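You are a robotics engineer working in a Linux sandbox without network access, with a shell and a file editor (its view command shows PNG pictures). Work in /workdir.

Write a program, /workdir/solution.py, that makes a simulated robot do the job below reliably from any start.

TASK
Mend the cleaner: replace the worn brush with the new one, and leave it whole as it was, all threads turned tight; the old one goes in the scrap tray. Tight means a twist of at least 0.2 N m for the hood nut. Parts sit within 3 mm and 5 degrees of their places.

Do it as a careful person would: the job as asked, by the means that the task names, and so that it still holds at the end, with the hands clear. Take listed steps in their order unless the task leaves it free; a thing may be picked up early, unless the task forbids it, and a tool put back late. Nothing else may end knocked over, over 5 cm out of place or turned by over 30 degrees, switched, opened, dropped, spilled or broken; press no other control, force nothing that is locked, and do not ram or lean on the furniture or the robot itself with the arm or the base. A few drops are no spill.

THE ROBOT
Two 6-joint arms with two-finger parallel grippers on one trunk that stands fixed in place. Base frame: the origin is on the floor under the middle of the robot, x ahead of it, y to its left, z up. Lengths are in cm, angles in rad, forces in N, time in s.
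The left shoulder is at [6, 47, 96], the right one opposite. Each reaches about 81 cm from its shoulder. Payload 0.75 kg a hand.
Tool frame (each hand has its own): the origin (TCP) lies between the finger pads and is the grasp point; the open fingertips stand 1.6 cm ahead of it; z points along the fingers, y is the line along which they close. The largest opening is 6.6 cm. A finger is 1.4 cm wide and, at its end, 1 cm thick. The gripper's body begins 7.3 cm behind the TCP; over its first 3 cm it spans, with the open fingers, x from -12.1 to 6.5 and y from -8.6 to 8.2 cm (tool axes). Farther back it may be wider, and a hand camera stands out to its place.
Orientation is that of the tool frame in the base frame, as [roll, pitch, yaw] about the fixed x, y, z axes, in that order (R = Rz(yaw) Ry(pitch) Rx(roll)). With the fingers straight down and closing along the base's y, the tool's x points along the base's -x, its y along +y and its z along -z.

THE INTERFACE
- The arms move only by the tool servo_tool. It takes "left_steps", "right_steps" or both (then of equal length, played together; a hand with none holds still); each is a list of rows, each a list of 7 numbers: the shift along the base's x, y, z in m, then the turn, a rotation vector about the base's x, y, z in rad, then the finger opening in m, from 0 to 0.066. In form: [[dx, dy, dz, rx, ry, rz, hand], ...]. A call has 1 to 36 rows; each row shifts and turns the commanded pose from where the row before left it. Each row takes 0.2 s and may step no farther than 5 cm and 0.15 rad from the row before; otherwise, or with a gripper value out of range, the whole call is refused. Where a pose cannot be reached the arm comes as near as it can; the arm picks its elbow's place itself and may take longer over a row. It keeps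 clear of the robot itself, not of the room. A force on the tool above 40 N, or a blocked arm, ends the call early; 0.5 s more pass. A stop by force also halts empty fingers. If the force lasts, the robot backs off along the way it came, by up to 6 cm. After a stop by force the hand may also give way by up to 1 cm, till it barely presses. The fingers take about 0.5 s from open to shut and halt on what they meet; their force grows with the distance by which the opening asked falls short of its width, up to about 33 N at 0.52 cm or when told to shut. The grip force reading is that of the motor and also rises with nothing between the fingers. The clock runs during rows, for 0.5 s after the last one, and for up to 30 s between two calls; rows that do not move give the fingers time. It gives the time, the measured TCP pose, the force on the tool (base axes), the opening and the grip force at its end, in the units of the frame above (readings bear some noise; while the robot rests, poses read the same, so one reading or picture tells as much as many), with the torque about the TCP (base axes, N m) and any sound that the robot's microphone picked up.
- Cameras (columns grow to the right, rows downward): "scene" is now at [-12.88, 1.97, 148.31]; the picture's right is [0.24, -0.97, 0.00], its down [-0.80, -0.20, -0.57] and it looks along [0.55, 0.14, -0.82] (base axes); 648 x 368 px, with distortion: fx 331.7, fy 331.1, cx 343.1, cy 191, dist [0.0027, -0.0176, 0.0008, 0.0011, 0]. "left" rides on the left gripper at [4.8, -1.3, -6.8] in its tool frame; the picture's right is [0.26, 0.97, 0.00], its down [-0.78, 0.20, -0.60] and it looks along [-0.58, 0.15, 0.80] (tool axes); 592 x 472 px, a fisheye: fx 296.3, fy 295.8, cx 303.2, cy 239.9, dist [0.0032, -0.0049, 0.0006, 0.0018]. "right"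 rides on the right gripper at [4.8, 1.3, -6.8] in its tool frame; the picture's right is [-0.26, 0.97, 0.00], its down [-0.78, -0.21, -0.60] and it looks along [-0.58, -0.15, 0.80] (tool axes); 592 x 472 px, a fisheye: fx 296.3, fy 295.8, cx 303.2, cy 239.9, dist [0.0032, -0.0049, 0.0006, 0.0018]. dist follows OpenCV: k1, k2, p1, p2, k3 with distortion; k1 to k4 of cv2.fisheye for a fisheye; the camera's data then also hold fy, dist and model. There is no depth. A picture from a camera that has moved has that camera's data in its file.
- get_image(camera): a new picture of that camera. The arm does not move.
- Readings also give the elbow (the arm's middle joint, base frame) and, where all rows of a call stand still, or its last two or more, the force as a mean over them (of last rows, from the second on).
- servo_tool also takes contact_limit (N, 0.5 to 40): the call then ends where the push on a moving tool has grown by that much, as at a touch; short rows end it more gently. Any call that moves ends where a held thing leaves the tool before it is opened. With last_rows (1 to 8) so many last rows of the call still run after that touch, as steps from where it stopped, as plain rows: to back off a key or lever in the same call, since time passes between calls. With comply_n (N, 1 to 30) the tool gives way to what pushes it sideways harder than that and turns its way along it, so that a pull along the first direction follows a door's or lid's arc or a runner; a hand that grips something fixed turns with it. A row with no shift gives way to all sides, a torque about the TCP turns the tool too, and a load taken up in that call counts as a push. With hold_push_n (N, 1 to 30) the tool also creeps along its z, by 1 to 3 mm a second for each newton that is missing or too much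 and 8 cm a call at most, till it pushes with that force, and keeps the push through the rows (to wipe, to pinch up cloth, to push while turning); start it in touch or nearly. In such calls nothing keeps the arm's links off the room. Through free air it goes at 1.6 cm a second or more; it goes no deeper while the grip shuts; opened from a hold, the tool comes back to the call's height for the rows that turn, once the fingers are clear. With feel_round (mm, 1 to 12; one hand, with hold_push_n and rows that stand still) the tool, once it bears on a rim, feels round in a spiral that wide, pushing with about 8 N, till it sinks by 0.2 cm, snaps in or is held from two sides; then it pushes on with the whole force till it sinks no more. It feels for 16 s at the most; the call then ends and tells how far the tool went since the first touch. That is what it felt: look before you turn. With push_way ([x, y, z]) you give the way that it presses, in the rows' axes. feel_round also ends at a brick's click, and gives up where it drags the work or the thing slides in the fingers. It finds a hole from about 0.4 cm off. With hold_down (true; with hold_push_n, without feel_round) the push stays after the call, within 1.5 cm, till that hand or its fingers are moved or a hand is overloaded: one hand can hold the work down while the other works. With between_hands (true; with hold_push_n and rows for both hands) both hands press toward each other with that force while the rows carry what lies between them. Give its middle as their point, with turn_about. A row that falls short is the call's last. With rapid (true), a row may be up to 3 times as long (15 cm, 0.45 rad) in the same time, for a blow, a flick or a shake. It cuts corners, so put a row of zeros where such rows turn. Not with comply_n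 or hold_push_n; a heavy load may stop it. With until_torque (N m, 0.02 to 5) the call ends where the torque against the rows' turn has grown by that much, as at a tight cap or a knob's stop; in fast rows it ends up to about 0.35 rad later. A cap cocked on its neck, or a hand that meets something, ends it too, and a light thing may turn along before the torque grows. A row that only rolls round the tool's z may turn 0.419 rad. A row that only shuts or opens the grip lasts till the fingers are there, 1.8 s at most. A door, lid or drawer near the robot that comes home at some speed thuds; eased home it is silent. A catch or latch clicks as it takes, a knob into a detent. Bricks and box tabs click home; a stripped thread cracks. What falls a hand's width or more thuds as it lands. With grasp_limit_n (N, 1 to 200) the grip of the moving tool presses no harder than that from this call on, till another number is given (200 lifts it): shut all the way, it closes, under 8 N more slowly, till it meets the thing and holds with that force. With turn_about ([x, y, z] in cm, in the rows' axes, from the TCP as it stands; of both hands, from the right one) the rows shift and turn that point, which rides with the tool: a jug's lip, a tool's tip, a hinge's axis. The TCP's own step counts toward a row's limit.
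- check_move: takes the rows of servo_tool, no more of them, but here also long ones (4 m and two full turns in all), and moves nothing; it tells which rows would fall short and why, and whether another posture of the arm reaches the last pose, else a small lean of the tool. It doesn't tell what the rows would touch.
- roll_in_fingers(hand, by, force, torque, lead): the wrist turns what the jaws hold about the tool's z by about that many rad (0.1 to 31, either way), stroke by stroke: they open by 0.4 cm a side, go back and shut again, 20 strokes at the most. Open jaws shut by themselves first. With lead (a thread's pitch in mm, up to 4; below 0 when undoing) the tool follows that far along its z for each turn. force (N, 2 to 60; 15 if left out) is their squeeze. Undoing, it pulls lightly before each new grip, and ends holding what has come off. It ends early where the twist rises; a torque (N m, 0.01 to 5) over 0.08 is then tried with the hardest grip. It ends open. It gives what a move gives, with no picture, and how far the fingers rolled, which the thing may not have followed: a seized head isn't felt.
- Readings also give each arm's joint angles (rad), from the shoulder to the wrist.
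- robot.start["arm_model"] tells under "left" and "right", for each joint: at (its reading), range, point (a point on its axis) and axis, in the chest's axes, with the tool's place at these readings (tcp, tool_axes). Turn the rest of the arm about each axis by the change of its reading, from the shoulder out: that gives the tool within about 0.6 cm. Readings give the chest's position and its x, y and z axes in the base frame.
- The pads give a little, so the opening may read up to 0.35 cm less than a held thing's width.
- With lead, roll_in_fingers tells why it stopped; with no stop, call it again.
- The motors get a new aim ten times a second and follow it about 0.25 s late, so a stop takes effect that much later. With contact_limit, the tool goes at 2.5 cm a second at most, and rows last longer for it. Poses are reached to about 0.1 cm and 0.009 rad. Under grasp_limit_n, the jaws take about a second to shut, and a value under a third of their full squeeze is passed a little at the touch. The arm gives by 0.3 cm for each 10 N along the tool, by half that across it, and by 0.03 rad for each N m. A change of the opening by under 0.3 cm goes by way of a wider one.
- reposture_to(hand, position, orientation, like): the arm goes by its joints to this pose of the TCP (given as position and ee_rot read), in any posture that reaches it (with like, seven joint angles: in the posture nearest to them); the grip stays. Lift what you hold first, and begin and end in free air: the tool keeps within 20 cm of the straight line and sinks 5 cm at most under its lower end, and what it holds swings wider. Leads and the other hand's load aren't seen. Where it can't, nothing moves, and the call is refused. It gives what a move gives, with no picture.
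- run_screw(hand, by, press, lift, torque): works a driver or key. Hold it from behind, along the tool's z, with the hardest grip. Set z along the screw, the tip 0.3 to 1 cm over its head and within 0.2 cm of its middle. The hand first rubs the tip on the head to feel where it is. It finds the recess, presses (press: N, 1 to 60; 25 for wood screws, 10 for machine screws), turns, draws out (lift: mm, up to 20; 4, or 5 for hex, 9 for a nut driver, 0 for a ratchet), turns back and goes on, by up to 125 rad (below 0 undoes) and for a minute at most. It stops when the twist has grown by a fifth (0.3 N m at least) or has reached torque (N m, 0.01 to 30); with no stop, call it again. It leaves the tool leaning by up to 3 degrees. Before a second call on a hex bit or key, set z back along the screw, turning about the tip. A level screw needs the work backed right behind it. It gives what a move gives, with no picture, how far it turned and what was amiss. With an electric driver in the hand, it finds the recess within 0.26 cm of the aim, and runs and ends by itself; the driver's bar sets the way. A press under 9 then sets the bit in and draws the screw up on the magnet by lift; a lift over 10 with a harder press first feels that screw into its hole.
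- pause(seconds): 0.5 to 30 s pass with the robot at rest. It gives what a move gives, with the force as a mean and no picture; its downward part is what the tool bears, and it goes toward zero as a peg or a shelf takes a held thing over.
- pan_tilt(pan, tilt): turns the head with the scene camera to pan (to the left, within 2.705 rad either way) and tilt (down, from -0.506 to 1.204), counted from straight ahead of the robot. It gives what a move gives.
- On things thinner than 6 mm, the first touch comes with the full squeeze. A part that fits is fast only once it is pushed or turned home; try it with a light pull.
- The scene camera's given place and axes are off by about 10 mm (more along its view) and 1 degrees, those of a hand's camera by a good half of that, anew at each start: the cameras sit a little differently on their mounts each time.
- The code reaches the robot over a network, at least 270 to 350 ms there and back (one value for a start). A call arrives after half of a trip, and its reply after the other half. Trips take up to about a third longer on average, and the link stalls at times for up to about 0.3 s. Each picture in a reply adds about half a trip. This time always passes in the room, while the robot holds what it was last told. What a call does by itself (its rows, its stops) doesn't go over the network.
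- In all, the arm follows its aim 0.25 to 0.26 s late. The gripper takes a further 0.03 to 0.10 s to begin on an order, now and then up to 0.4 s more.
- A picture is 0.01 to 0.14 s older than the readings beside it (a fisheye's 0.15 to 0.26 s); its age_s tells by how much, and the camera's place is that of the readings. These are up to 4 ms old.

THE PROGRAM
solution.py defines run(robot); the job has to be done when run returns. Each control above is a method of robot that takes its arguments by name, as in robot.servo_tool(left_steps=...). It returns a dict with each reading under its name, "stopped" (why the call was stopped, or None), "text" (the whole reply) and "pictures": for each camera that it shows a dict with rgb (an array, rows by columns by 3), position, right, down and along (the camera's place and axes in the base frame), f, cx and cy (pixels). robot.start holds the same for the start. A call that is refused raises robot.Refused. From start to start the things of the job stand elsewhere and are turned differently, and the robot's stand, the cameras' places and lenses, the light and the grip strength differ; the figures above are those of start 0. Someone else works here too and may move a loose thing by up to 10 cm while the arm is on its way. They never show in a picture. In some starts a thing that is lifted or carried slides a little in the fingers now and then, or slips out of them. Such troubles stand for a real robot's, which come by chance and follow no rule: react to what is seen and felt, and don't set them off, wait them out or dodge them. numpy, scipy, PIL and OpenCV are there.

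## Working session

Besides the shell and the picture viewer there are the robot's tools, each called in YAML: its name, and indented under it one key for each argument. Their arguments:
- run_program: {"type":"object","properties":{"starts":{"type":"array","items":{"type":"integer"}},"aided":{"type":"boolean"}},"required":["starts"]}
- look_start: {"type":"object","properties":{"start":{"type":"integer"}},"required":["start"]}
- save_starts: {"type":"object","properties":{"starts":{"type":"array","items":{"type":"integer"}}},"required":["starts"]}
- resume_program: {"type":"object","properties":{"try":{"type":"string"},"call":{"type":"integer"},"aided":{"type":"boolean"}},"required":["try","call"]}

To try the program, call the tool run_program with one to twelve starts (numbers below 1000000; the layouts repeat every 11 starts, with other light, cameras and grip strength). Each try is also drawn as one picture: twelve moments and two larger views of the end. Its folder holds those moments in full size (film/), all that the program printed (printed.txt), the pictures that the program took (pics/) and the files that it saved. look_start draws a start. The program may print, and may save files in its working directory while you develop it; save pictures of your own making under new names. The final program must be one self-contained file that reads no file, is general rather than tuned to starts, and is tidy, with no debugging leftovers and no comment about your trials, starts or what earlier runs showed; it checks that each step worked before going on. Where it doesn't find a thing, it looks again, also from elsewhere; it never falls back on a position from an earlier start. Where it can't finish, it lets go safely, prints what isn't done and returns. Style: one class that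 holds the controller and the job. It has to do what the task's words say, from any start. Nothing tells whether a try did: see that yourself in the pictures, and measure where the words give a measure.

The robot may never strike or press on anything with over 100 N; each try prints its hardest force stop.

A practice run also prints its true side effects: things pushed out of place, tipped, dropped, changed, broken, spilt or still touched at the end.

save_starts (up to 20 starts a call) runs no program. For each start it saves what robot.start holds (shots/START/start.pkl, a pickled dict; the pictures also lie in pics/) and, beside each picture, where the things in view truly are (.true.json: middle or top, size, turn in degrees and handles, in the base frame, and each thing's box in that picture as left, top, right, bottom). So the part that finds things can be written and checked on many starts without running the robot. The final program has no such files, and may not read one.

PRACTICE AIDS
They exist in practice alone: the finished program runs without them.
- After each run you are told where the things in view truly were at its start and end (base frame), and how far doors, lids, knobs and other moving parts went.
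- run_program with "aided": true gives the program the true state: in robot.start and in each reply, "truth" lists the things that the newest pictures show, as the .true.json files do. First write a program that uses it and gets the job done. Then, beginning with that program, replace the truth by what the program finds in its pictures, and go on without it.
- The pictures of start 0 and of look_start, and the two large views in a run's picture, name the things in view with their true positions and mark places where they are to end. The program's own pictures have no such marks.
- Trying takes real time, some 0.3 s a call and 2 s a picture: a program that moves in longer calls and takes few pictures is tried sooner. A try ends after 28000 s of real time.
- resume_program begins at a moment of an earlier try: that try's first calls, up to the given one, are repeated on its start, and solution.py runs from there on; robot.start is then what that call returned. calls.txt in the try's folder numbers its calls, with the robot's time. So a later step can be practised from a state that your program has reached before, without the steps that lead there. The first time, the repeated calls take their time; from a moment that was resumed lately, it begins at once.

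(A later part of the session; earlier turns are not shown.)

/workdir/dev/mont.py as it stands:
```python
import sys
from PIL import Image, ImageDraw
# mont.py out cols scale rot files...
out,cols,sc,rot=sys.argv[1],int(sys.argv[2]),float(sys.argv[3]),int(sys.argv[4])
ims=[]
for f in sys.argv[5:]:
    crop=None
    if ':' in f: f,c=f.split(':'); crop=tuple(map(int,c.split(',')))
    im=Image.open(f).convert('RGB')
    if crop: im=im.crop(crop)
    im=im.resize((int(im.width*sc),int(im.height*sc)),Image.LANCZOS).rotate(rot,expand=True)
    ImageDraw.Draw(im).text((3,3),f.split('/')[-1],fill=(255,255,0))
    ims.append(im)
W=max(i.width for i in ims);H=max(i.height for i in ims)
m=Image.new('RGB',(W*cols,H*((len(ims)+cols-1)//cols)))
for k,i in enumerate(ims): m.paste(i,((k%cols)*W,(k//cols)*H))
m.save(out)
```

View /workdir/pics/a.png

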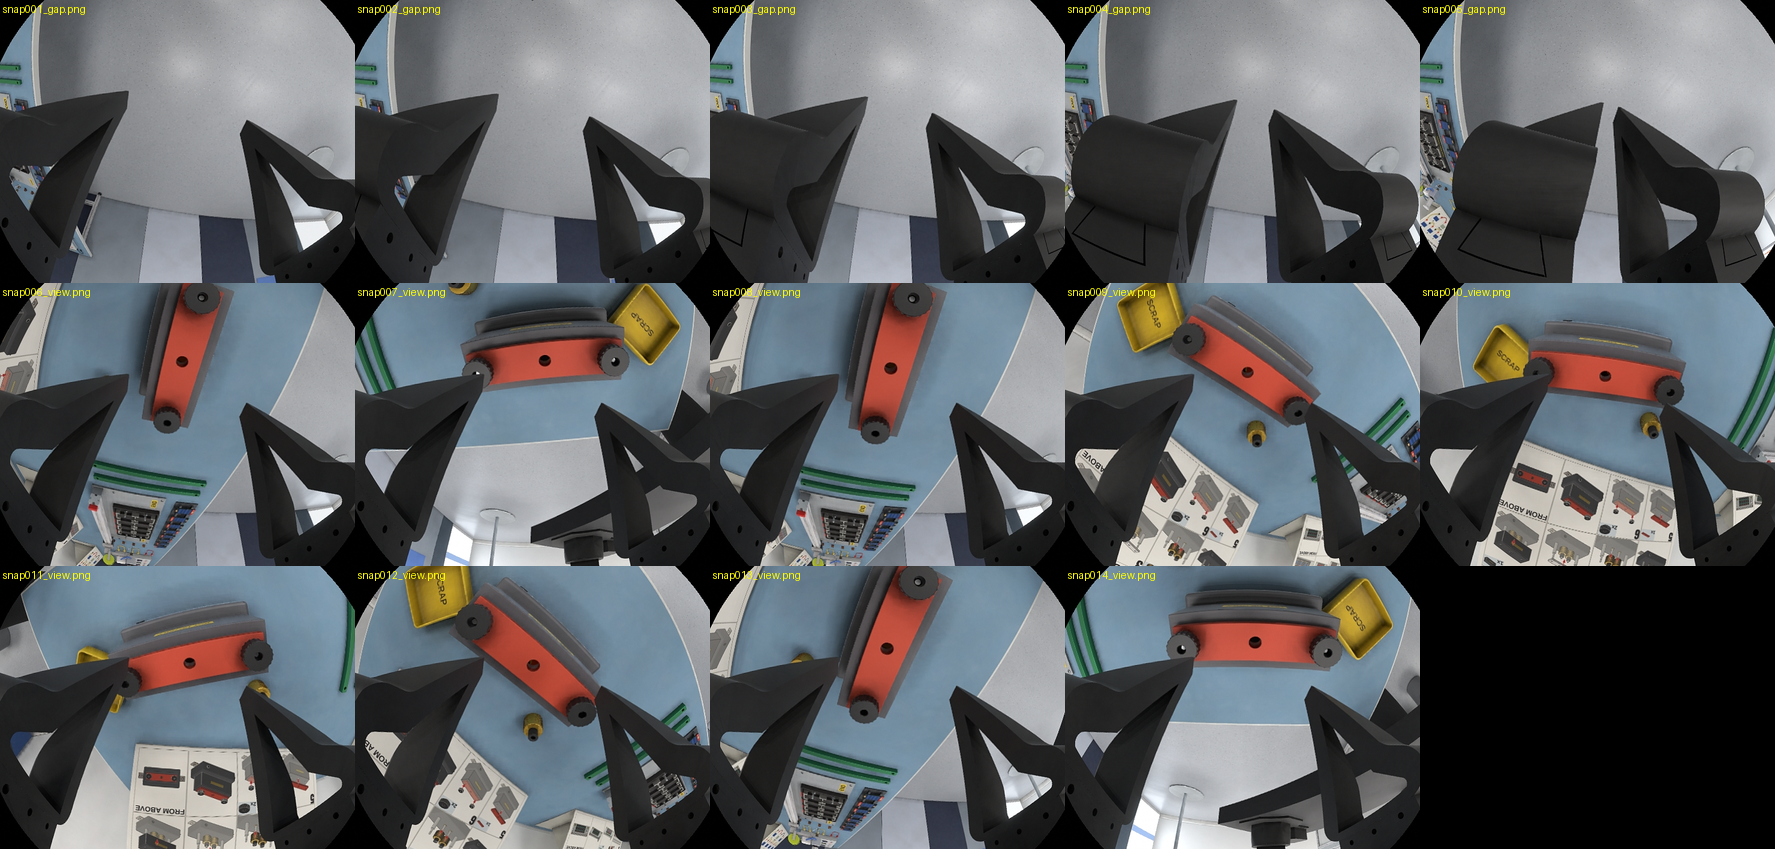

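```bash
cd /workdir
cat > dev/vis.py <<'EOF'
import numpy as np, cv2, pickle, glob
from scipy.spatial.transform import Rotation as Rot
from scipy.spatial import ConvexHull
from scipy.ndimage import gaussian_filter1d
np.set_printoptions(precision=3, suppress=True, linewidth=200)
def frame(R=np.eye(3),p=(0,0,0)):
    T=np.eye(4); T[:3,:3]=R; T[:3,3]=p; return T
def expm(x): return frame(Rot.from_rotvec(x[3:6]).as_matrix(),x[:3])
def logm(T): return np.r_[T[:3,3],Rot.from_matrix(T[:3,:3]).as_rotvec()]
inv=np.linalg.inv
def app(T,P): return np.asarray(P)@T[:3,:3].T+T[:3,3]
def cam_pose(pic):
    R=Rot.from_matrix(np.array([pic['right'],pic['down'],pic['along']]).T).as_matrix()
    return frame(R,pic['position'])
def tool_pose(d,h='left'): return frame(Rot.from_euler('xyz',d[h+'_ee_rot']).as_matrix(),d[h+'_position'])
def project(pic,P):
    P=np.atleast_2d(P); k=pic['dist']
    if pic['model']=='fisheye':
        r=np.hypot(P[:,0],P[:,1])+1e-9; t=np.arctan2(r,P[:,2]); t2=t*t
        s=t*(1+t2*(k[0]+t2*(k[1]+t2*(k[2]+t2*k[3]))))/r
        x,y=P[:,0]*s,P[:,1]*s
    else:
        a,b=P[:,0]/P[:,2],P[:,1]/P[:,2]; r2=a*a+b*b; s=1+r2*(k[0]+r2*(k[1]+r2*k[4]))
        x=a*s+2*k[2]*a*b+k[3]*(r2+2*a*a); y=b*s+k[2]*(r2+2*b*b)+2*k[3]*a*b
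    return np.c_[x*pic['f']+pic['cx'],y*pic['fy']+pic['cy']]
def rays(pic,uv):
    uv=np.atleast_2d(uv).astype(float); k=pic['dist']
    x=(uv[:,0]-pic['cx'])/pic['f']; y=(uv[:,1]-pic['cy'])/pic['fy']; d=np.hypot(x,y)+1e-9; t=d.copy()
    for _ in range(5):
        t2=t*t; t=d/(1+t2*(k[0]+t2*(k[1]+t2*(k[2]+t2*k[3]))))
    return np.c_[np.sin(t)*x/d,np.sin(t)*y/d,np.cos(t)]
def seg(a,b,n):
    a,b=np.array(a,float),np.array(b,float); s=((np.arange(n)+.5)/n)[:,None]
    return np.c_[a+(b-a)*s,np.tile((b-a)/np.linalg.norm(b-a),(n,1))]
def circ(c,r,n):
    a=np.arange(n)*2*np.pi/n
    return np.c_[c[0]+r*np.cos(a),c[1]+r*np.sin(a),np.full(n,c[2]),-np.sin(a),np.cos(a),np.zeros(n)]
def rect(hx,hy,z,step=0.4,cut=0.15):
    nx,ny=int(2*hx/step),max(3,int(2*hy/step))
    return np.vstack([seg([-hx+cut,s*hy,z],[hx-cut,s*hy,z],nx) for s in(-1,1)]+[seg([s*hx,-hy+cut,z],[s*hx,hy-cut,z],ny) for s in(-1,1)])
def hull(V): return np.unique(ConvexHull(V).equations.round(6),axis=0)
def box(hx,hy,z0,z1,c=(0,0)): return hull([[c[0]+a*hx,c[1]+b*hy,z] for a in(-1,1) for b in(-1,1) for z in(z0,z1)])
def cyl(r,z0,z1,c=(0,0)): return hull(np.vstack([circ([*c,z],r,16)[:,:3] for z in(z0,z1)]))
def hidden(H,eye,P,grow=-0.03):
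    a=H[:,:3]@eye+H[:,3]-grow; b=(P-eye)@H[:,:3].T
    with np.errstate(divide='ignore',invalid='ignore'): t=-a/b
    t0=np.where(b<0,t,-np.inf).max(1); t1=np.where(b>=0,t,np.inf).min(1)
    return (t0<t1)&(t0<1)&(t1>0)
def feat(rgb): return np.sqrt(rgb.astype(np.float32)/255+0.01)
def normals(pic,E):
    uv=project(pic,E[:,:3]); d=project(pic,E[:,:3]+0.01*E[:,3:6])-uv
    d/=np.linalg.norm(d,axis=1,keepdims=True)+1e-12
    return uv,np.c_[-d[:,1],d[:,0]]
def profiles(F,uv,n,R):
    s=np.arange(-R-2,R+2.01,0.5); t=np.c_[n[:,1],-n[:,0]]; acc=0
    for k in(-1,0,1):
        Q=(uv+k*t)[:,None,:]+s[None,:,None]*n[:,None,:]
        acc=acc+cv2.remap(F,Q[...,0].astype(np.float32),Q[...,1].astype(np.float32),cv2.INTER_LINEAR,borderMode=cv2.BORDER_REPLICATE)
    g=gaussian_filter1d(acc/3,1.2,axis=1,order=1)*2
    return s[4:-4],g[:,4:-4]
def search(F,uv,n,R,thr=0.012):
    s,g=profiles(F,uv,n,R); m=np.linalg.norm(g,axis=2)
    pk=np.zeros_like(m,bool); pk[:,1:-1]=(m[:,1:-1]>m[:,:-2])&(m[:,1:-1]>=m[:,2:])&(m[:,1:-1]>thr)
    sc=np.where(pk,np.sqrt(m)*np.exp(-0.5*(s/(0.6*R))**2),0); j=np.clip(sc.argmax(1),1,len(s)-2); i=np.arange(len(uv))
    a,b,c=m[i,j-1],m[i,j],m[i,j+1]; off=s[j]+0.25*(a-c)/np.minimum(a-2*b+c,-1e-9)
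    ok=sc[i,j]>0
    return np.where(ok,off,0),np.where(ok,np.minimum(b/0.06,1),0)
def appE(T,E): return np.c_[app(T,E[:,:3]),E[:,3:6]@T[:3,:3].T]
def inside(pic,uv,m=6):
    h,w=pic['rgb'].shape[:2]
    return (uv[:,0]>m)&(uv[:,0]<w-m)&(uv[:,1]>m)&(uv[:,1]<h-m)&(np.hypot(uv[:,0]-w/2,uv[:,1]-h/2)<305)
def draw(pic,uvs,sc=2,crop=None,gamma=0.7):
    im=(255*(pic['rgb'][...,::-1]/255.)**gamma).astype(np.uint8)
    im=cv2.resize(im,None,fx=sc,fy=sc,interpolation=cv2.INTER_CUBIC)
    cols=[(0,255,0),(255,0,255),(0,255,255),(255,255,0)]
    for k,uv in enumerate(uvs):
        for u in uv:
            q=(np.array(u)+.5)*sc-.5
            if np.abs(q).max()<5000: cv2.circle(im,(int(q[0]*16),int(q[1]*16)),14,cols[k%4],-1,cv2.LINE_AA,4)
    if crop: im=im[int(crop[1]*sc):int(crop[3]*sc),int(crop[0]*sc):int(crop[2]*sc)]
    return im
def load(f):
    d=pickle.load(open(f,'rb')); return d,list(d['pictures'].values())[0]
EOF
cat > dev/t1.py <<'EOF'
from vis import *
from scipy.optimize import least_squares
D=[load(f) for f in sorted(glob.glob('../runs/004_start0/snap00[123]*.pkl'))]
X=inv(tool_pose(D[0][0]))@cam_pose(D[0][1]); print(X)
pic=D[0][1]
obs={'LA':(-1,[(215.4,153.5),(253.5,161.9),(281.5,167.7)]),'RA':(1,[(399.6,199.6),(366.9,190.4),(340.4,183.1)]),'RB':(1,[(389.2,220.8),(358.5,211.9),(331.2,206.2)])}
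for k,(s,uv) in obs.items():
    def f(p): return np.concatenate([project(pic,app(inv(X),p+[0,s*d['left_finger_gap']/2,0]))[0]-u for (d,_),u in zip(D,uv)])
    r=least_squares(f,[0,0,1.6]); print(k,r.x,r.fun)
for s in [0,1,2,3,7,8]:
    d,p=load(f'../runs/005_start{s}/snap001_gap.pkl'); print(s,logm(inv(tool_pose(d))@cam_pose(p)),p['f'],p['cx'],p['cy'],p['dist'],p['rgb'].shape)
for uv in [(402,380),(131,385),(540,290),(0,175)]:
    r=rays(pic,uv)[0]@X[:3,:3].T; y=3.3*np.sign(uv[0]-300); print(uv,X[:3,3]+r*(y-X[1,3])/r[1])
EOF
cd dev; python3 t1.py
```

```text
Traceback (most recent call last):
  File "/workdir/dev/t1.py", line 4, in <module>
    X=inv(tool_pose(D[0][0]))@cam_pose(D[0][1]); print(X)
          ~~~~~~~~~^^^^^^^^^
  File "/workdir/dev/vis.py", line 15, in tool_pose
    def tool_pose(d,h='left'): return frame(Rot.from_euler('xyz',d[h+'_ee_rot']).as_matrix(),d[h+'_position'])
                                                                 ~^^^^^^^^^^^^^
KeyError: 'left_ee_rot'
```

```bash
cd /workdir/dev; python3 -c "
from vis import *
d,p=load('../runs/004_start0/snap001_gap.pkl'); print({k:(v if k not in('pictures','truth') else 0) for k,v in d.items()})
print({k:v for k,v in p.items() if k!='rgb'})
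"; cat ../runs/004_start0/printed.txt | head -3 | cut -c1-200; ls ../runs/004_start0/pics | head -12
```

```text
{'stopped': None, 'text': 'taken', 'taken': '', 'truth': 0, 'pictures': 0, 'tag': 'gap'}
{'position': array([ 28.63,  23.74, 117.62]), 'right': array([-0.254,  0.967,  0.011]), 'down': array([0.782, 0.198, 0.591]), 'along': array([ 0.569,  0.159, -0.807]), 'f': 296.3, 'cx': 303.2, 'cy': 239.9, 'fy': 295.8, 'dist': array([ 0.003, -0.005,  0.001,  0.002]), 'model': 'fisheye', 'age_s': 0.165}
 t 5.6 p [33.4, 25.02, 110.71] r [3.135, -0.01, 3.139] F [-3.9, 3.3, -5.1] M [-0.13, -0.25, 0.03] gap 6.61 0.1 q [0.675, -0.005, 0.0, 1.415, 0.0, 1.744, 0.672] stop None
 t 8.0 p [33.4, 25.12, 110.96] r [3.132, -0.014, 3.14] F [-5.5, 5.4, -6.2] M [-0.25, -0.21, -0.03] gap 3.99 0.1 q [0.675, -0.003, 0.0, 1.41, 0.0, 1.752, 0.672] stop None
 t 10.2 p [33.41, 25.11, 110.99] r [3.132, -0.014, 3.14] F [-5.3, 3.9, -3.6] M [0.05, -0.07, 0.04] gap 2.02 0.1 q [0.675, -0.003, 0.0, 1.41, 0.0, 1.752, 0.672] stop None
000_left.json
000_left.png
000_right.json
000_right.png
000_scene.json
000_scene.png
004_left.json
004_left.png
006_left.json
006_left.png
008_left.json
008_left.png
```

```bash
cd /workdir/dev; cat >> vis.py <<'EOF'
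def mount(s):
    d=pickle.load(open(f'/workdir/shots/{s}/start.pkl','rb')); return inv(tool_pose(d))@cam_pose(d['pictures']['left'])
EOF
cat > t1.py <<'EOF'
from vis import *
from scipy.optimize import least_squares
D=[load(f) for f in sorted(glob.glob('../runs/004_start0/snap00[123]*.pkl'))]
X=mount(0); print(X)
pic=D[0][1]
obs={'LA':(-1,[(215.4,153.5),(253.5,161.9),(281.5,167.7)]),'RA':(1,[(399.6,199.6),(366.9,190.4),(340.4,183.1)]),'RB':(1,[(389.2,220.8),(358.5,211.9),(331.2,206.2)])}
for k,(s,uv) in obs.items():
    def f(p): return np.concatenate([project(pic,app(inv(X),p+[0,s*g/2,0]))[0]-u for g,u in zip([6.6,4,2],uv)])
    r=least_squares(f,[0,0,1.6]); print(k,r.x,r.fun)
for s in range(11):
    d=pickle.load(open(f'/workdir/shots/{s}/start.pkl','rb')); p=d['pictures']['left']; print(s,logm(mount(s)),p['f'],p['cx'],p['cy'],p['dist'],p['rgb'].shape,d['left_finger_gap'])
for uv in [(402,380),(131,385),(540,290),(0,175),(214.2,179.2)]:
    r=rays(pic,uv)[0]@X[:3,:3].T; y=3.3*np.sign(uv[0]-300); print(uv,X[:3,3]+r*(y-X[1,3])/r[1])
EOF
python3 t1.py; python3 mont.py ../pics/a.png 2 1.5 0 ../runs/005_start0/snap00[1345]*.png
```

```text
[[ 0.258 -0.776 -0.576  4.961]
 [ 0.966  0.206  0.155 -1.278]
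 [-0.002 -0.597  0.802 -6.769]
 [ 0.     0.     0.     1.   ]]
LA [1.048 0.044 2.484] [ 0.265  0.32  -0.629 -0.477  0.376  0.161]
RA [1.071 0.085 2.344] [-0.086 -0.06   0.226 -0.033 -0.139  0.089]
RB [0.171 0.053 2.267] [ 0.362 -0.302 -0.724  0.508  0.371 -0.211]
0 [ 4.961 -1.278 -6.769 -0.545 -0.416  1.263] 296.3 303.2 239.9 [ 0.003 -0.005  0.001  0.002] (472, 592, 3) 6.61
1 [ 4.842 -1.22  -6.698 -0.543 -0.419  1.266] 296.3 303.2 239.9 [ 0.003 -0.005  0.001  0.002] (472, 592, 3) 6.62
2 [ 4.609 -1.252 -6.692 -0.544 -0.417  1.263] 296.3 303.2 239.9 [ 0.003 -0.005  0.001  0.002] (472, 592, 3) 6.6
3 [ 4.761 -1.34  -6.632 -0.545 -0.419  1.262] 296.3 303.2 239.9 [ 0.003 -0.005  0.001  0.002] (472, 592, 3) 6.62
4 [ 4.884 -1.118 -6.54  -0.547 -0.417  1.264] 296.3 303.2 239.9 [ 0.003 -0.005  0.001  0.002] (472, 592, 3) 6.59
5 [ 4.745 -1.333 -6.75  -0.544 -0.419  1.263] 296.3 303.2 239.9 [ 0.003 -0.005  0.001  0.002] (472, 592, 3) 6.59
6 [ 4.681 -1.194 -6.587 -0.544 -0.42   1.264] 296.3 303.2 239.9 [ 0.003 -0.005  0.001  0.002] (472, 592, 3) 6.58
7 [ 4.642 -1.279 -6.78  -0.543 -0.422  1.265] 296.3 303.2 239.9 [ 0.003 -0.005  0.001  0.002] (472, 592, 3) 6.58
8 [ 4.575 -1.236 -6.722 -0.542 -0.422  1.265] 296.3 303.2 239.9 [ 0.003 -0.005  0.001  0.002] (472, 592, 3) 6.62
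9 [ 4.848 -1.125 -6.722 -0.543 -0.419  1.264] 296.3 303.2 239.9 [ 0.003 -0.005  0.001  0.002] (472, 592, 3) 6.58
10 [ 4.699 -1.04  -6.921 -0.543 -0.417  1.266] 296.3 303.2 239.9 [ 0.003 -0.005  0.001  0.002] (472, 592, 3) 6.6
(402, 380) [-1.549  3.3   -3.254]
(131, 385) [-0.994 -3.3   -4.664]
(540, 290) [ 3.143  3.3   -4.232]
(0, 175) [ 4.008 -3.3   -5.436]
(214.2, 179.2) [-0.193 -3.3    3.012]
```

View /workdir/pics/a.png

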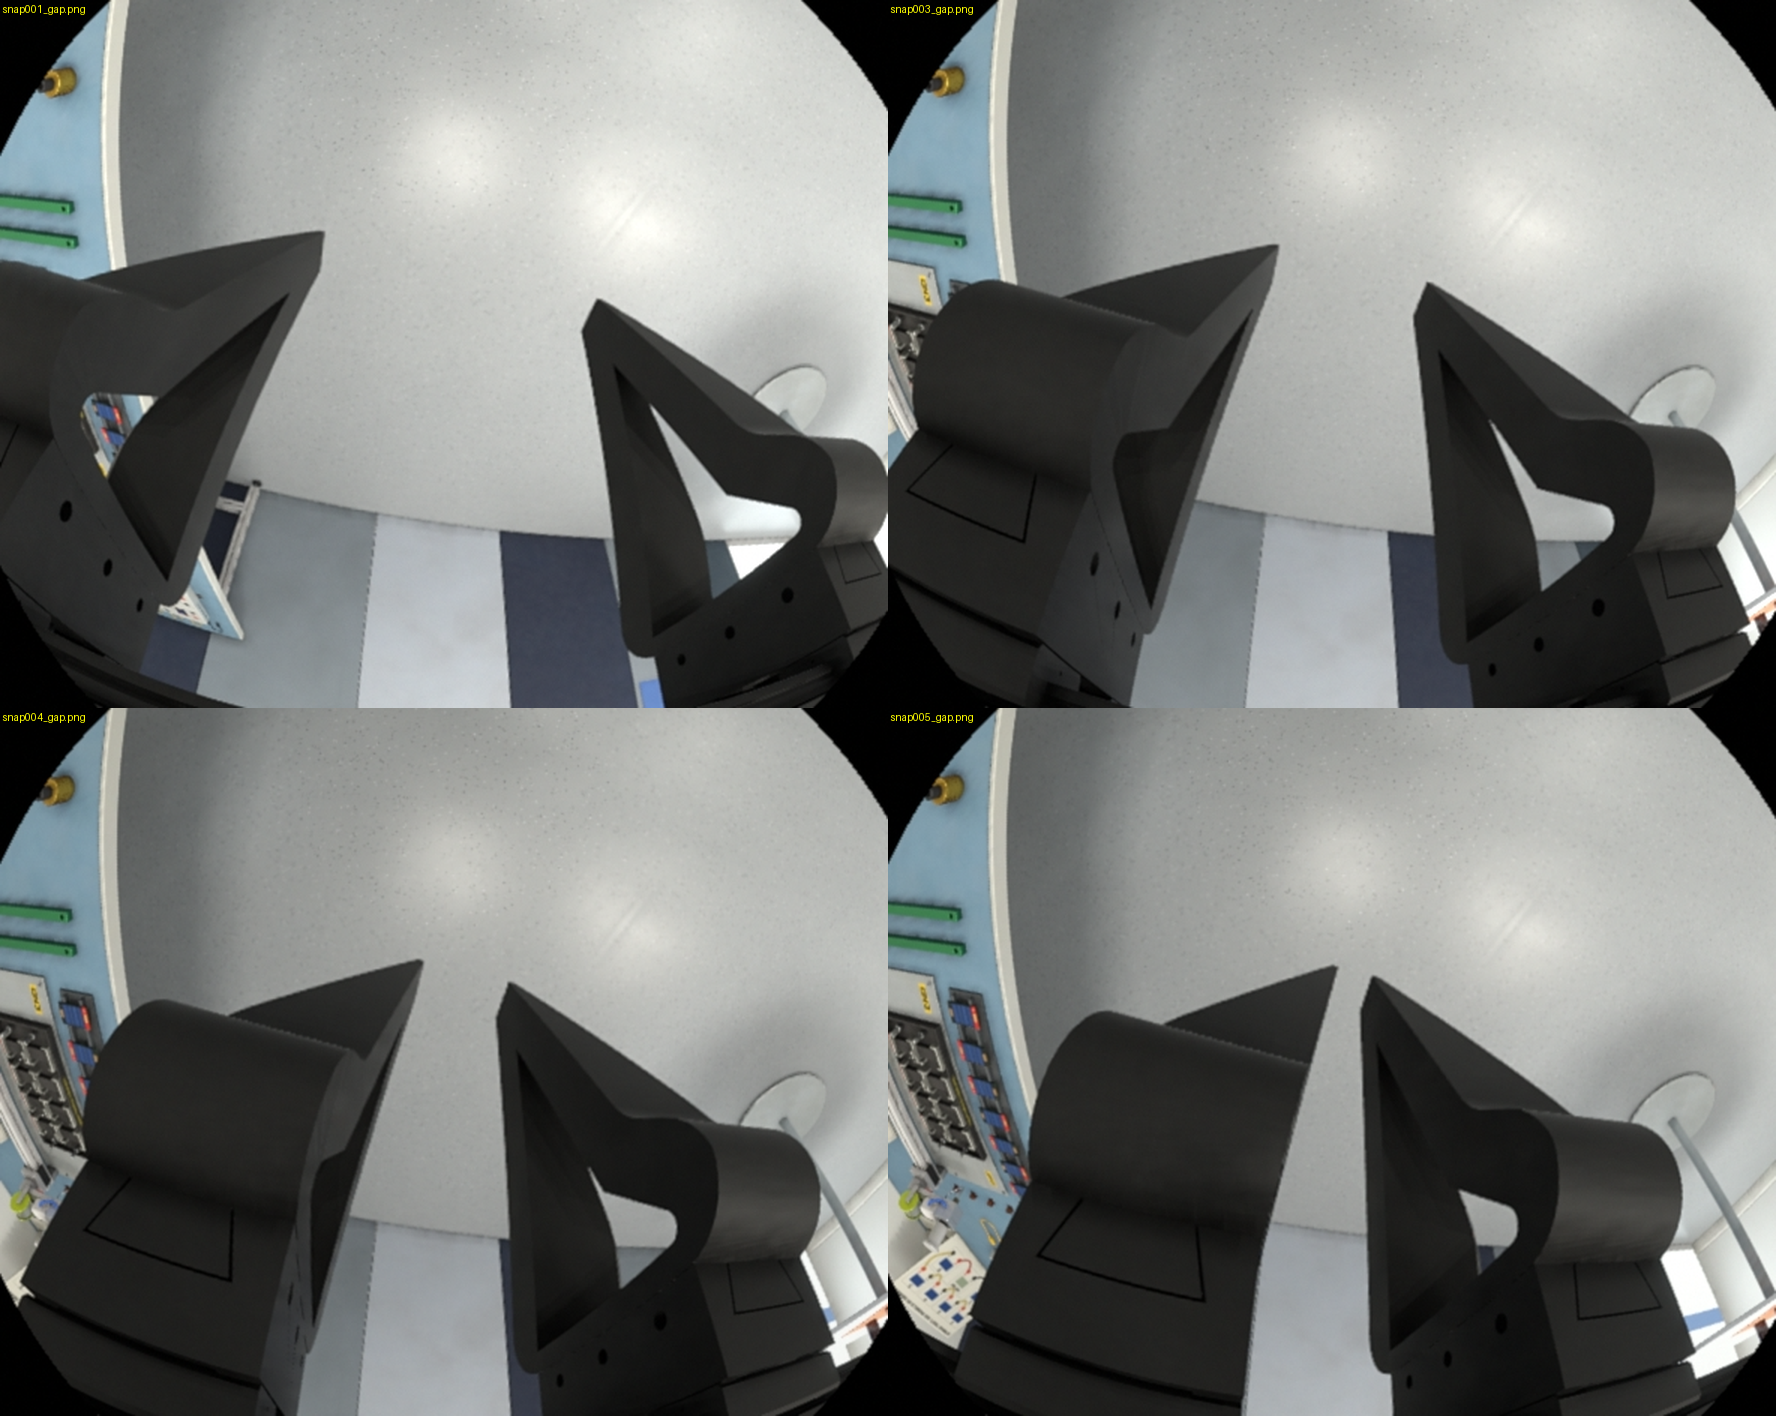

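```bash
cd /workdir/dev; cat > fitfinger.py <<'EOF'
from vis import *
from scipy.optimize import least_squares
S=[0,1,2,3,7,8]; G=[6.6,5,3.5,2,0.8]
X0=expm(np.mean([logm(mount(s)) for s in range(11)],0)); print(logm(X0))
data={s:[load(f)[1] for f in sorted(glob.glob(f'../runs/005_start{s}/snap*gap.pkl'))] for s in S}
Fs={s:[feat(p['rgb']) for p in data[s]] for s in S}
# geometry: xa,za,xb,zb, y_tip, C(x,y at z=-3), Bx at z=1.6, A'(x,y at z=1.6), D(x,y at z=-1.5)
g0=np.array([1.6,1.6,0.0,-0.45,0.0,-1.8,0,0.45,0.05,1.6,1.3,0,0,0,0])
def edges(g,gap,side):
    za,zb,yt,bx,by,cx,cy,ax,ay,dx,dy=g[:11]
    E=[]
    if side*gap/2+1.25>1.2 or side*gap/2+1.25<-1.6: E.append(seg([0.3,yt,za],[-0.3,yt,zb],8))
    if side>0 or gap>3.4: E.append(seg([bx+(cx-bx)*.05,by+(cy-by)*.05,1.6-4.6*.05],[cx,cy,-3],30))
    E.append(seg([ax+(dx-ax)*.08,ay+(dy-ay)*.08,1.6-3.1*.08],[ax+(dx-ax)*.85,ay+(dy-ay)*.85,1.6-3.1*.85],20))
    E=np.vstack(E); E[:,1]+=gap/2
    return E*[1,side,1,1,side,1]
def model(g,x,gap):
    Xi=inv(frame(Rot.from_rotvec(x[3:6]).as_matrix()@X0[:3,:3],X0[:3,3]+x[:3]))
    return appE(Xi,np.vstack([edges(g,gap+x[6],s) if False else edges(g,gap,s)+[0,s*x[6]/2,0,0,0,0] for s in(-1,1)]))
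xs={s:np.zeros(7) for s in S}; g=g0.copy()
for it,R in enumerate([40,30,20,12,8,5,4,3,3]):
    obs=[]
    for s in S:
        for p,F,gap in zip(data[s],Fs[s],G):
            uv,n=normals(p,model(g,xs[s],gap)); off,w=search(F,uv,n,R,thr=0.05 if R>6 else 0.02)
            obs.append((s,p,gap,uv+n*off[:,None],n,w))
    def res(v):
        gg=v[:len(g0)]; out=[]
        for s,p,gap,q,n,w in obs:
            k=len(g0)+7*S.index(s); out.append(((project(p,model(gg,v[k:k+7],gap)[:,:3])-q)*n).sum(1)*w)
        x=v[len(g0):].reshape(-1,7)
        return np.concatenate(out+[(x/[.5,.5,.5,.01,.01,.01,.03]).ravel()*0.5,(gg-g0)/0.5,[(gg[0]+gg[1]-3.2)*100,(gg[3]+gg[7])*100]])
    r=least_squares(res,np.r_[g,np.concatenate([xs[s] for s in S])],loss='soft_l1',f_scale=max(.5,R/6),max_nfev=8)
    g=r.x[:len(g0)]; xs={s:r.x[len(g0)+7*i:][:7] for i,s in enumerate(S)}
    print(R,np.median(np.abs(r.fun)),np.std(r.fun))
print(g)
for s in S: print(s,xs[s][:3],np.degrees(xs[s][3:6]),xs[s][6])
pickle.dump((g,xs,X0),open('finger.pkl','wb'))
ims=[draw(data[s][k],[project(data[s][k],model(g,xs[s],G[k])[:,:3])],sc=2,crop=(100,120,520,420)) for s,k in[(0,0),(2,2),(7,0),(8,3)]]
cv2.imwrite('../pics/a.png',np.vstack([np.hstack(ims[:2]),np.hstack(ims[2:])]))
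EOF
time python3 fitfinger.py
```

```text
[ 4.75  -1.22  -6.71  -0.544 -0.419  1.264]
40 2.3732641374386865 6.898092401814926
30 0.20707615531519866 1.112893443551281
20 0.10145081315540362 0.578686754770311
12 0.09547995126897865 0.23098506674501204
8 0.09524636096002587 0.15147300603084854
5 0.09533959561129329 0.15230952155210212
4 0.09615113929766916 0.15199418284151528
3 0.09631345718371137 0.15217705769535042
3 0.09544488443424448 0.15214871970373944
[ 1.602  1.598 -0.007 -0.484 -0.007 -2.146  0.458  0.485  0.194  1.114  1.564  0.     0.    -0.    -0.   ]
0 [-0.252 -0.175 -0.866] [-0.384 -0.463 -0.218] 0.009142647169302317
1 [-0.649 -0.166  0.255] [-0.556  0.126 -0.092] -0.004107235867420279
2 [-0.769 -0.254 -0.155] [-0.405  0.233  0.086] -0.007231231327977008
3 [-0.422 -0.078  0.332] [ 0.267 -0.42  -0.279] -0.00320734579125828
7 [ 0.296 -0.518 -0.958] [-0.264 -0.379 -0.159] -0.001185621691801084
8 [-0.664 -0.486  0.676] [ 0.007  0.24  -0.099] 0.01110486836660202
real	0m20.785s
user	0m23.024s
sys	0m1.584s
```

View /workdir/pics/a.png

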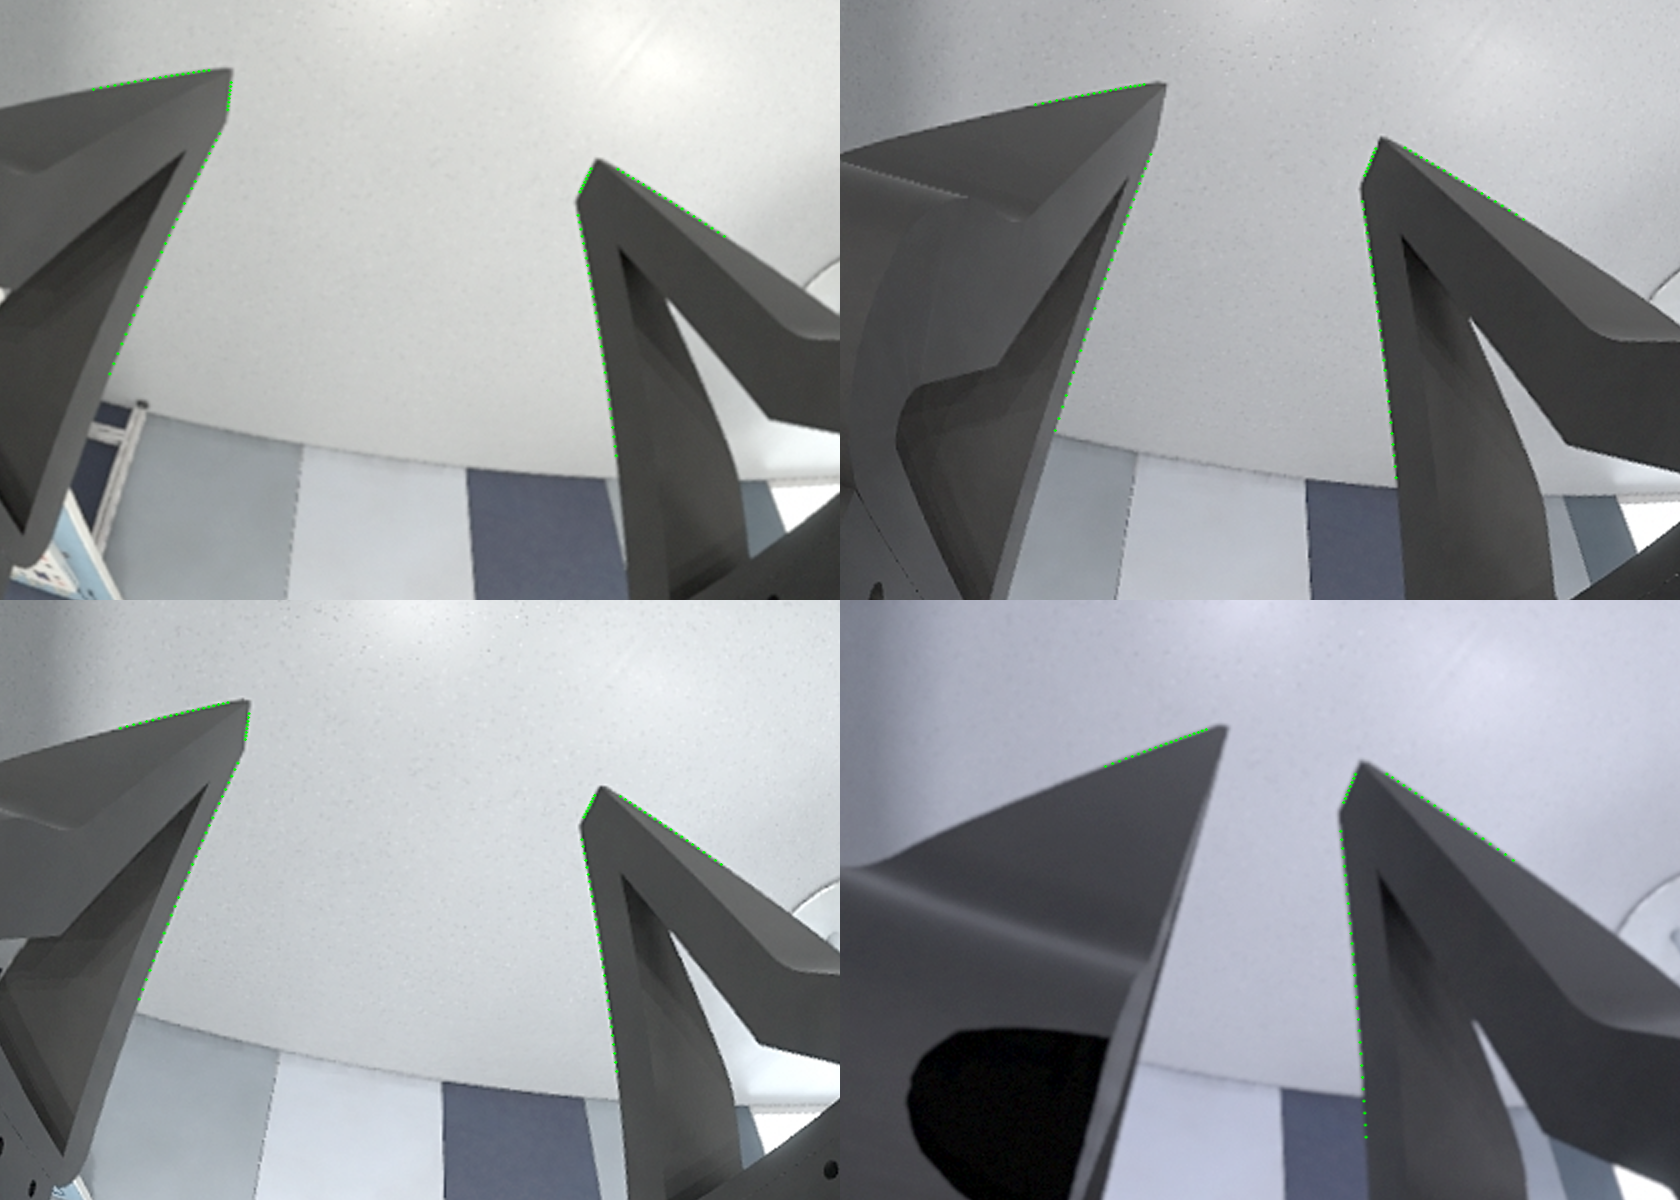

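```bash
cd /workdir/dev
cat >> vis.py <<'EOF'
def finger_hulls(gap):
    out=[]
    for s in(-1,1):
        a=np.array([[.5,0,1.62],[-.5,0,1.62],[.5,.2,1.62],[-.5,.2,1.62],[-2.8,.6,-4.6],[1.8,.6,-4.6],[1.8,3,-4.6],[-2.8,3,-4.6]])
        b=np.array([[x,y,z] for x,z in[(0,-1.6),(1.8,-1.6),(3.0,-2.4),(3.6,-3.6),(3.6,-7.5),(-2.8,-7.5),(-2.8,-4.6)] for y in(.35,3.2)])
        for V in(a,b): out.append(hull((V+[0,gap/2,0])*[1,s,1]))
    return out
def true_mount(s):
    g,xs,X0=pickle.load(open('/workdir/dev/finger.pkl','rb')); x=xs[s]
    return frame(Rot.from_rotvec(x[3:6]).as_matrix()@X0[:3,:3],X0[:3,3]+x[:3])
X0=expm(np.array([4.75,-1.22,-6.71,-0.544,-0.419,1.264]))
EOF
cat > fitcleaner.py <<'EOF'
from vis import *
import json,sys
from scipy.optimize import least_squares
def redblob(p):
    a=p['rgb'].astype(float); m=(a[...,0]>1.7*a[...,1])&(a[...,0]>1.7*a[...,2])&(a[...,0]>60)
    n,l,st,c=cv2.connectedComponentsWithStats(m.astype(np.uint8)); k=1+st[1:,4].argmax(); return l==k
g0=np.array([6.7,1.6,0.4,5.6,1.2,0.35,7.3,2.6,12.6,10.4])
def model(g):
    return np.vstack([rect(6.7,1.6,11.2)*[g[0]/6.7,g[1]/1.6,1,1,1,1],circ([0,0,11.2],g[2],12)]+[circ([s*g[3],0,g[8]],r,n) for s in(-1,1) for r,n in[(g[4],28),(g[5],10)]]+[rect(7.3,2.6,g[9])*[g[6]/7.3,g[7]/2.6,1,1,1,1]])
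occ=[box(6.7,1.6,10.4,11.2),box(7.3,2.6,4.3,10.4),cyl(1.2,11.2,12.6,(5.6,0)),cyl(1.2,11.2,12.6,(-5.6,0))]
def vis(p,T,X,gap,E):
    eye=inv(T)[:3,3]; ok=inside(p,project(p,app(T,E[:,:3])))
    for H in occ: ok&=~hidden(H,eye,E[:,:3],-0.08)
    for H in finger_hulls(gap): ok&=~hidden(H,X[:3,3],app(X@T,E[:,:3]),0.08)
    return ok
def fit(p,F,T,X,g,Rs):
    E0=model(g)
    for R in Rs:
        E=E0[vis(p,T,X,6.6,E0)]; uv,n=normals(p,appE(T,E)); off,w=search(F,uv,n,R); q=uv+n*off[:,None]
        M=frame(p=(0,0,11))
        f=lambda x:np.r_[((project(p,app(T@M@expm(x)@inv(M),E[:,:3]))-q)*n).sum(1)*w,x/[1,1,1,.05,.05,.05]*R/3]
        r=least_squares(f,np.zeros(6),loss='cauchy',f_scale=max(.4,R/5)); T=T@M@expm(r.x)@inv(M)
    return T,np.mean(np.abs(off[w>0])<1)
def init(p,T):
    m=redblob(p); best=None
    P=np.array([[x,y,11.2] for x in np.linspace(-4.2,4.2,15) for y in np.linspace(-1.3,1.3,5)])
    O=np.array([[x,y,11.2] for x in np.linspace(-6,6,15) for y in(-2.1,2.1)]+[[s*5.6+dx,dy,12.6] for s in(-1,1) for dx in(-.6,0,.6) for dy in(-.6,0,.6)])
    mm=cv2.GaussianBlur(m.astype(np.float32),(0,0),2)
    for dx in np.arange(-2.5,2.6,.25):
        for dy in np.arange(-2.5,2.6,.25):
          for dz in(-1,0,1):
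           for a in(-.06,0,.06):
            T2=T@expm([dx,dy,dz,0,0,a]); uv=project(p,app(T2,np.vstack([P,O]))).round().astype(int); v=mm[uv[:,1].clip(0,471),uv[:,0].clip(0,591)]
            sc=v[:len(P)].sum()-v[len(P):].sum()
            if best is None or sc>best[0]: best=(sc,T2)
    return best[1]
if __name__=='__main__':
  out={}
  for s in [0,1,2,3,7,8]:
    X=true_mount(s); tr=[t for t in json.load(open(f'../shots/{s}/pics/000_scene.true.json'))['things'] if t['name']=='splash guard'][0]
    W=frame(Rot.from_euler('z',45,degrees=True).as_matrix(),[*tr['centre'][:2],74]); Ew=np.eye(4); out[s]=[]
    for f in sorted(glob.glob(f'../runs/005_start{s}/snap*_[vs]*.pkl')):
        d,p=load(f); F=feat(p['rgb']); Tr=cam_pose(p)@inv(X0)
        T=inv(Ew@Tr@X)@W
        if 'view' in f: T=init(p,T)
        T,q=fit(p,F,T,X,g0,[14,10,8,6,4,3,2,2]); Tt=W@inv(T)@inv(X); Ew=Tt@inv(Tr); out[s].append((f,T,Tr,Tt))
        print(s,f[-12:-4],'q%.2f'%q,'read',Tr[:3,3].round(2),'dp',(Tt[:3,3]-Tr[:3,3]).round(2),'dw',np.degrees(logm(Ew)[3:]).round(2))
  pickle.dump(out,open('cl.pkl','wb'))
EOF
time python3 fitcleaner.py > fc.txt; grep -E '^(0|7) ' fc.txt
```

```text
0 006_view q0.87 read [51.78 18.93 91.73] dp [ 0.07 -0.41  0.14] dw [ 0.53  0.34 -0.62]
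0 007_view q0.84 read [51.83 19.06 92.15] dp [ 0.27 -0.54  0.19] dw [ 0.42 -0.2  -0.96]
0 008_view q0.88 read [51.56 18.8  91.6 ] dp [ 0.08 -0.41  0.06] dw [ 0.49  0.3  -0.68]
0 009_view q0.85 read [51.48 18.74 91.88] dp [-0.33 -0.2  -0.17] dw [ 1.36 -3.51  0.85]
0 010_view q0.71 read [51.57 18.74 92.77] dp [0.28 0.13 0.33] dw [ 0.78 -0.05 -0.24]
0 011_view q0.89 read [51.72 18.85 92.83] dp [0.75 0.32 0.04] dw [-0.96  0.51 -0.68]
0 012_view q0.68 read [51.77 18.6  92.42] dp [0.11 0.18 0.24] dw [ 0.82 -0.15 -0.25]
0 013_view q0.86 read [51.69 18.76 91.59] dp [-0.46 -0.18 -0.15] dw [ 1.23 -3.27  0.85]
0 014_view q0.86 read [51.65 18.87 91.51] dp [ 0.1  -0.37  0.19] dw [ 0.22  0.67 -0.51]
0 015_step q0.87 read [48.87 16.11 91.67] dp [ 0.04 -0.37  0.16] dw [ 0.15  0.19 -0.62]
0 016_step q0.87 read [49.52 16.75 91.75] dp [ 0.02 -0.38  0.2 ] dw [ 0.63  0.74 -0.68]
0 017_step q0.86 read [49.58 16.75 91.96] dp [-0.04 -0.39  0.16] dw [ 0.38  0.22 -0.59]
0 018_step q0.89 read [49.68 16.74 92.19] dp [ 0.13 -0.31  0.15] dw [ 0.43  0.7  -0.5 ]
0 019_step q0.90 read [49.7  16.74 92.24] dp [ 0.13 -0.33  0.14] dw [ 0.6   0.73 -0.52]
0 020_step q0.87 read [49.74 16.73 92.3 ] dp [ 0.09 -0.35  0.11] dw [ 0.68  0.66 -0.6 ]
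0 021_step q0.86 read [49.59 16.91 92.03] dp [ 0.08 -0.42  0.12] dw [ 0.55  0.64 -0.61]
0 022_step q0.87 read [49.57 16.91 91.63] dp [-0.1  -0.23  0.19] dw [ 0.19  0.73 -0.46]
0 023_step q0.88 read [49.56 16.89 91.68] dp [-0.09 -0.26  0.18] dw [ 0.43  0.89 -0.48]
0 024_step q0.85 read [49.49 16.79 92.32] dp [ 0.09 -0.42  0.06] dw [ 0.39  0.25 -0.54]
0 025_step q0.85 read [49.78 16.74 91.  ] dp [-0.08 -0.41  0.15] dw [ 0.46  0.52 -0.49]
0 026_step q0.87 read [49.75 16.64 90.93] dp [ 0.02 -0.26  0.11] dw [ 0.15  0.63 -0.61]
0 027_step q0.87 read [49.73 16.65 90.9 ] dp [-0.07 -0.31  0.06] dw [ 0.32  0.18 -0.65]
0 028_step q0.89 read [49.51 16.82 92.05] dp [-0.01 -0.42  0.13] dw [ 0.35  0.15 -0.59]
7 006_view q0.88 read [55.07 16.6  94.72] dp [-0.48 -0.01  0.08] dw [-0.04  0.66  1.43]
7 007_view q0.85 read [54.9  16.79 94.17] dp [-0.11 -0.17  0.  ] dw [0.12 0.77 1.4 ]
7 008_view q0.83 read [54.73 16.73 93.77] dp [-0.48 -0.16  0.07] dw [0.09 0.7  1.57]
7 009_view q0.87 read [54.74 16.45 94.47] dp [-0.73  0.29  0.01] dw [ 0.23 -0.16  1.69]
7 010_view q0.84 read [54.66 16.63 94.4 ] dp [-0.26  0.53 -0.05] dw [-0.27  0.35  1.5 ]
7 011_view q0.92 read [54.56 16.91 94.38] dp [-0.01  0.3  -0.2 ] dw [-0.8   0.59  1.36]
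7 012_view q0.86 read [54.32 16.83 92.8 ] dp [-0.17  0.39 -0.06] dw [-0.16  0.2   1.63]
7 013_view q0.80 read [54.35 16.63 93.27] dp [-0.33  0.42  0.02] dw [-0.69  0.91  1.28]
7 014_view q0.81 read [54.62 16.91 93.34] dp [-0.73 -0.21 -0.31] dw [ 0.3  -2.23  1.86]
7 015_step q0.88 read [51.4  13.92 92.88] dp [-0.29 -0.19 -0.01] dw [0.17 0.25 1.61]
7 016_step q0.86 read [52.11 14.61 93.37] dp [-0.46 -0.04 -0.28] dw [ 0.31 -1.02  1.83]
7 017_step q0.86 read [52.33 14.64 93.88] dp [-0.54 -0.14 -0.22] dw [ 0.26 -1.02  1.78]
7 018_step q0.87 read [52.35 14.88 93.97] dp [-0.46 -0.23 -0.26] dw [ 0.3  -1.02  1.75]
7 019_step q0.86 read [52.36 14.88 94.01] dp [-0.47 -0.25 -0.27] dw [ 0.34 -1.06  1.72]
7 020_step q0.87 read [52.41 14.81 93.83] dp [-0.48 -0.18 -0.2 ] dw [ 0.26 -0.89  1.71]
7 021_step q0.87 read [52.31 14.88 93.17] dp [-0.52 -0.13 -0.25] dw [ 0.18 -0.85  1.85]
7 022_step q0.85 read [52.09 15.04 92.86] dp [-0.58 -0.15 -0.29] dw [ 0.17 -1.54  1.91]
7 023_step q0.85 read [52.14 14.92 93.36] dp [-0.66 -0.04 -0.43] dw [-0.09 -2.13  1.86]
7 024_step q0.82 read [52.44 14.82 94.33] dp [-0.62 -0.19 -0.27] dw [ 0.27 -1.11  1.84]
7 025_step q0.82 read [52.49 14.88 91.66] dp [-0.58 -0.21 -0.28] dw [ 0.15 -0.98  1.85]
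7 026_step q0.86 read [52.46 14.79 91.69] dp [-0.52 -0.15 -0.32] dw [ 0.17 -1.15  1.8 ]
7 027_step q0.81 read [52.41 14.85 91.73] dp [-0.52 -0.17 -0.28] dw [ 0.12 -1.07  1.74]
7 028_step q0.84 read [52.31 14.79 93.78] dp [-0.68 -0.07 -0.34] dw [ 0.16 -1.76  1.89]
real	0m36.365s
user	0m33.273s
sys	0m0.741s
```

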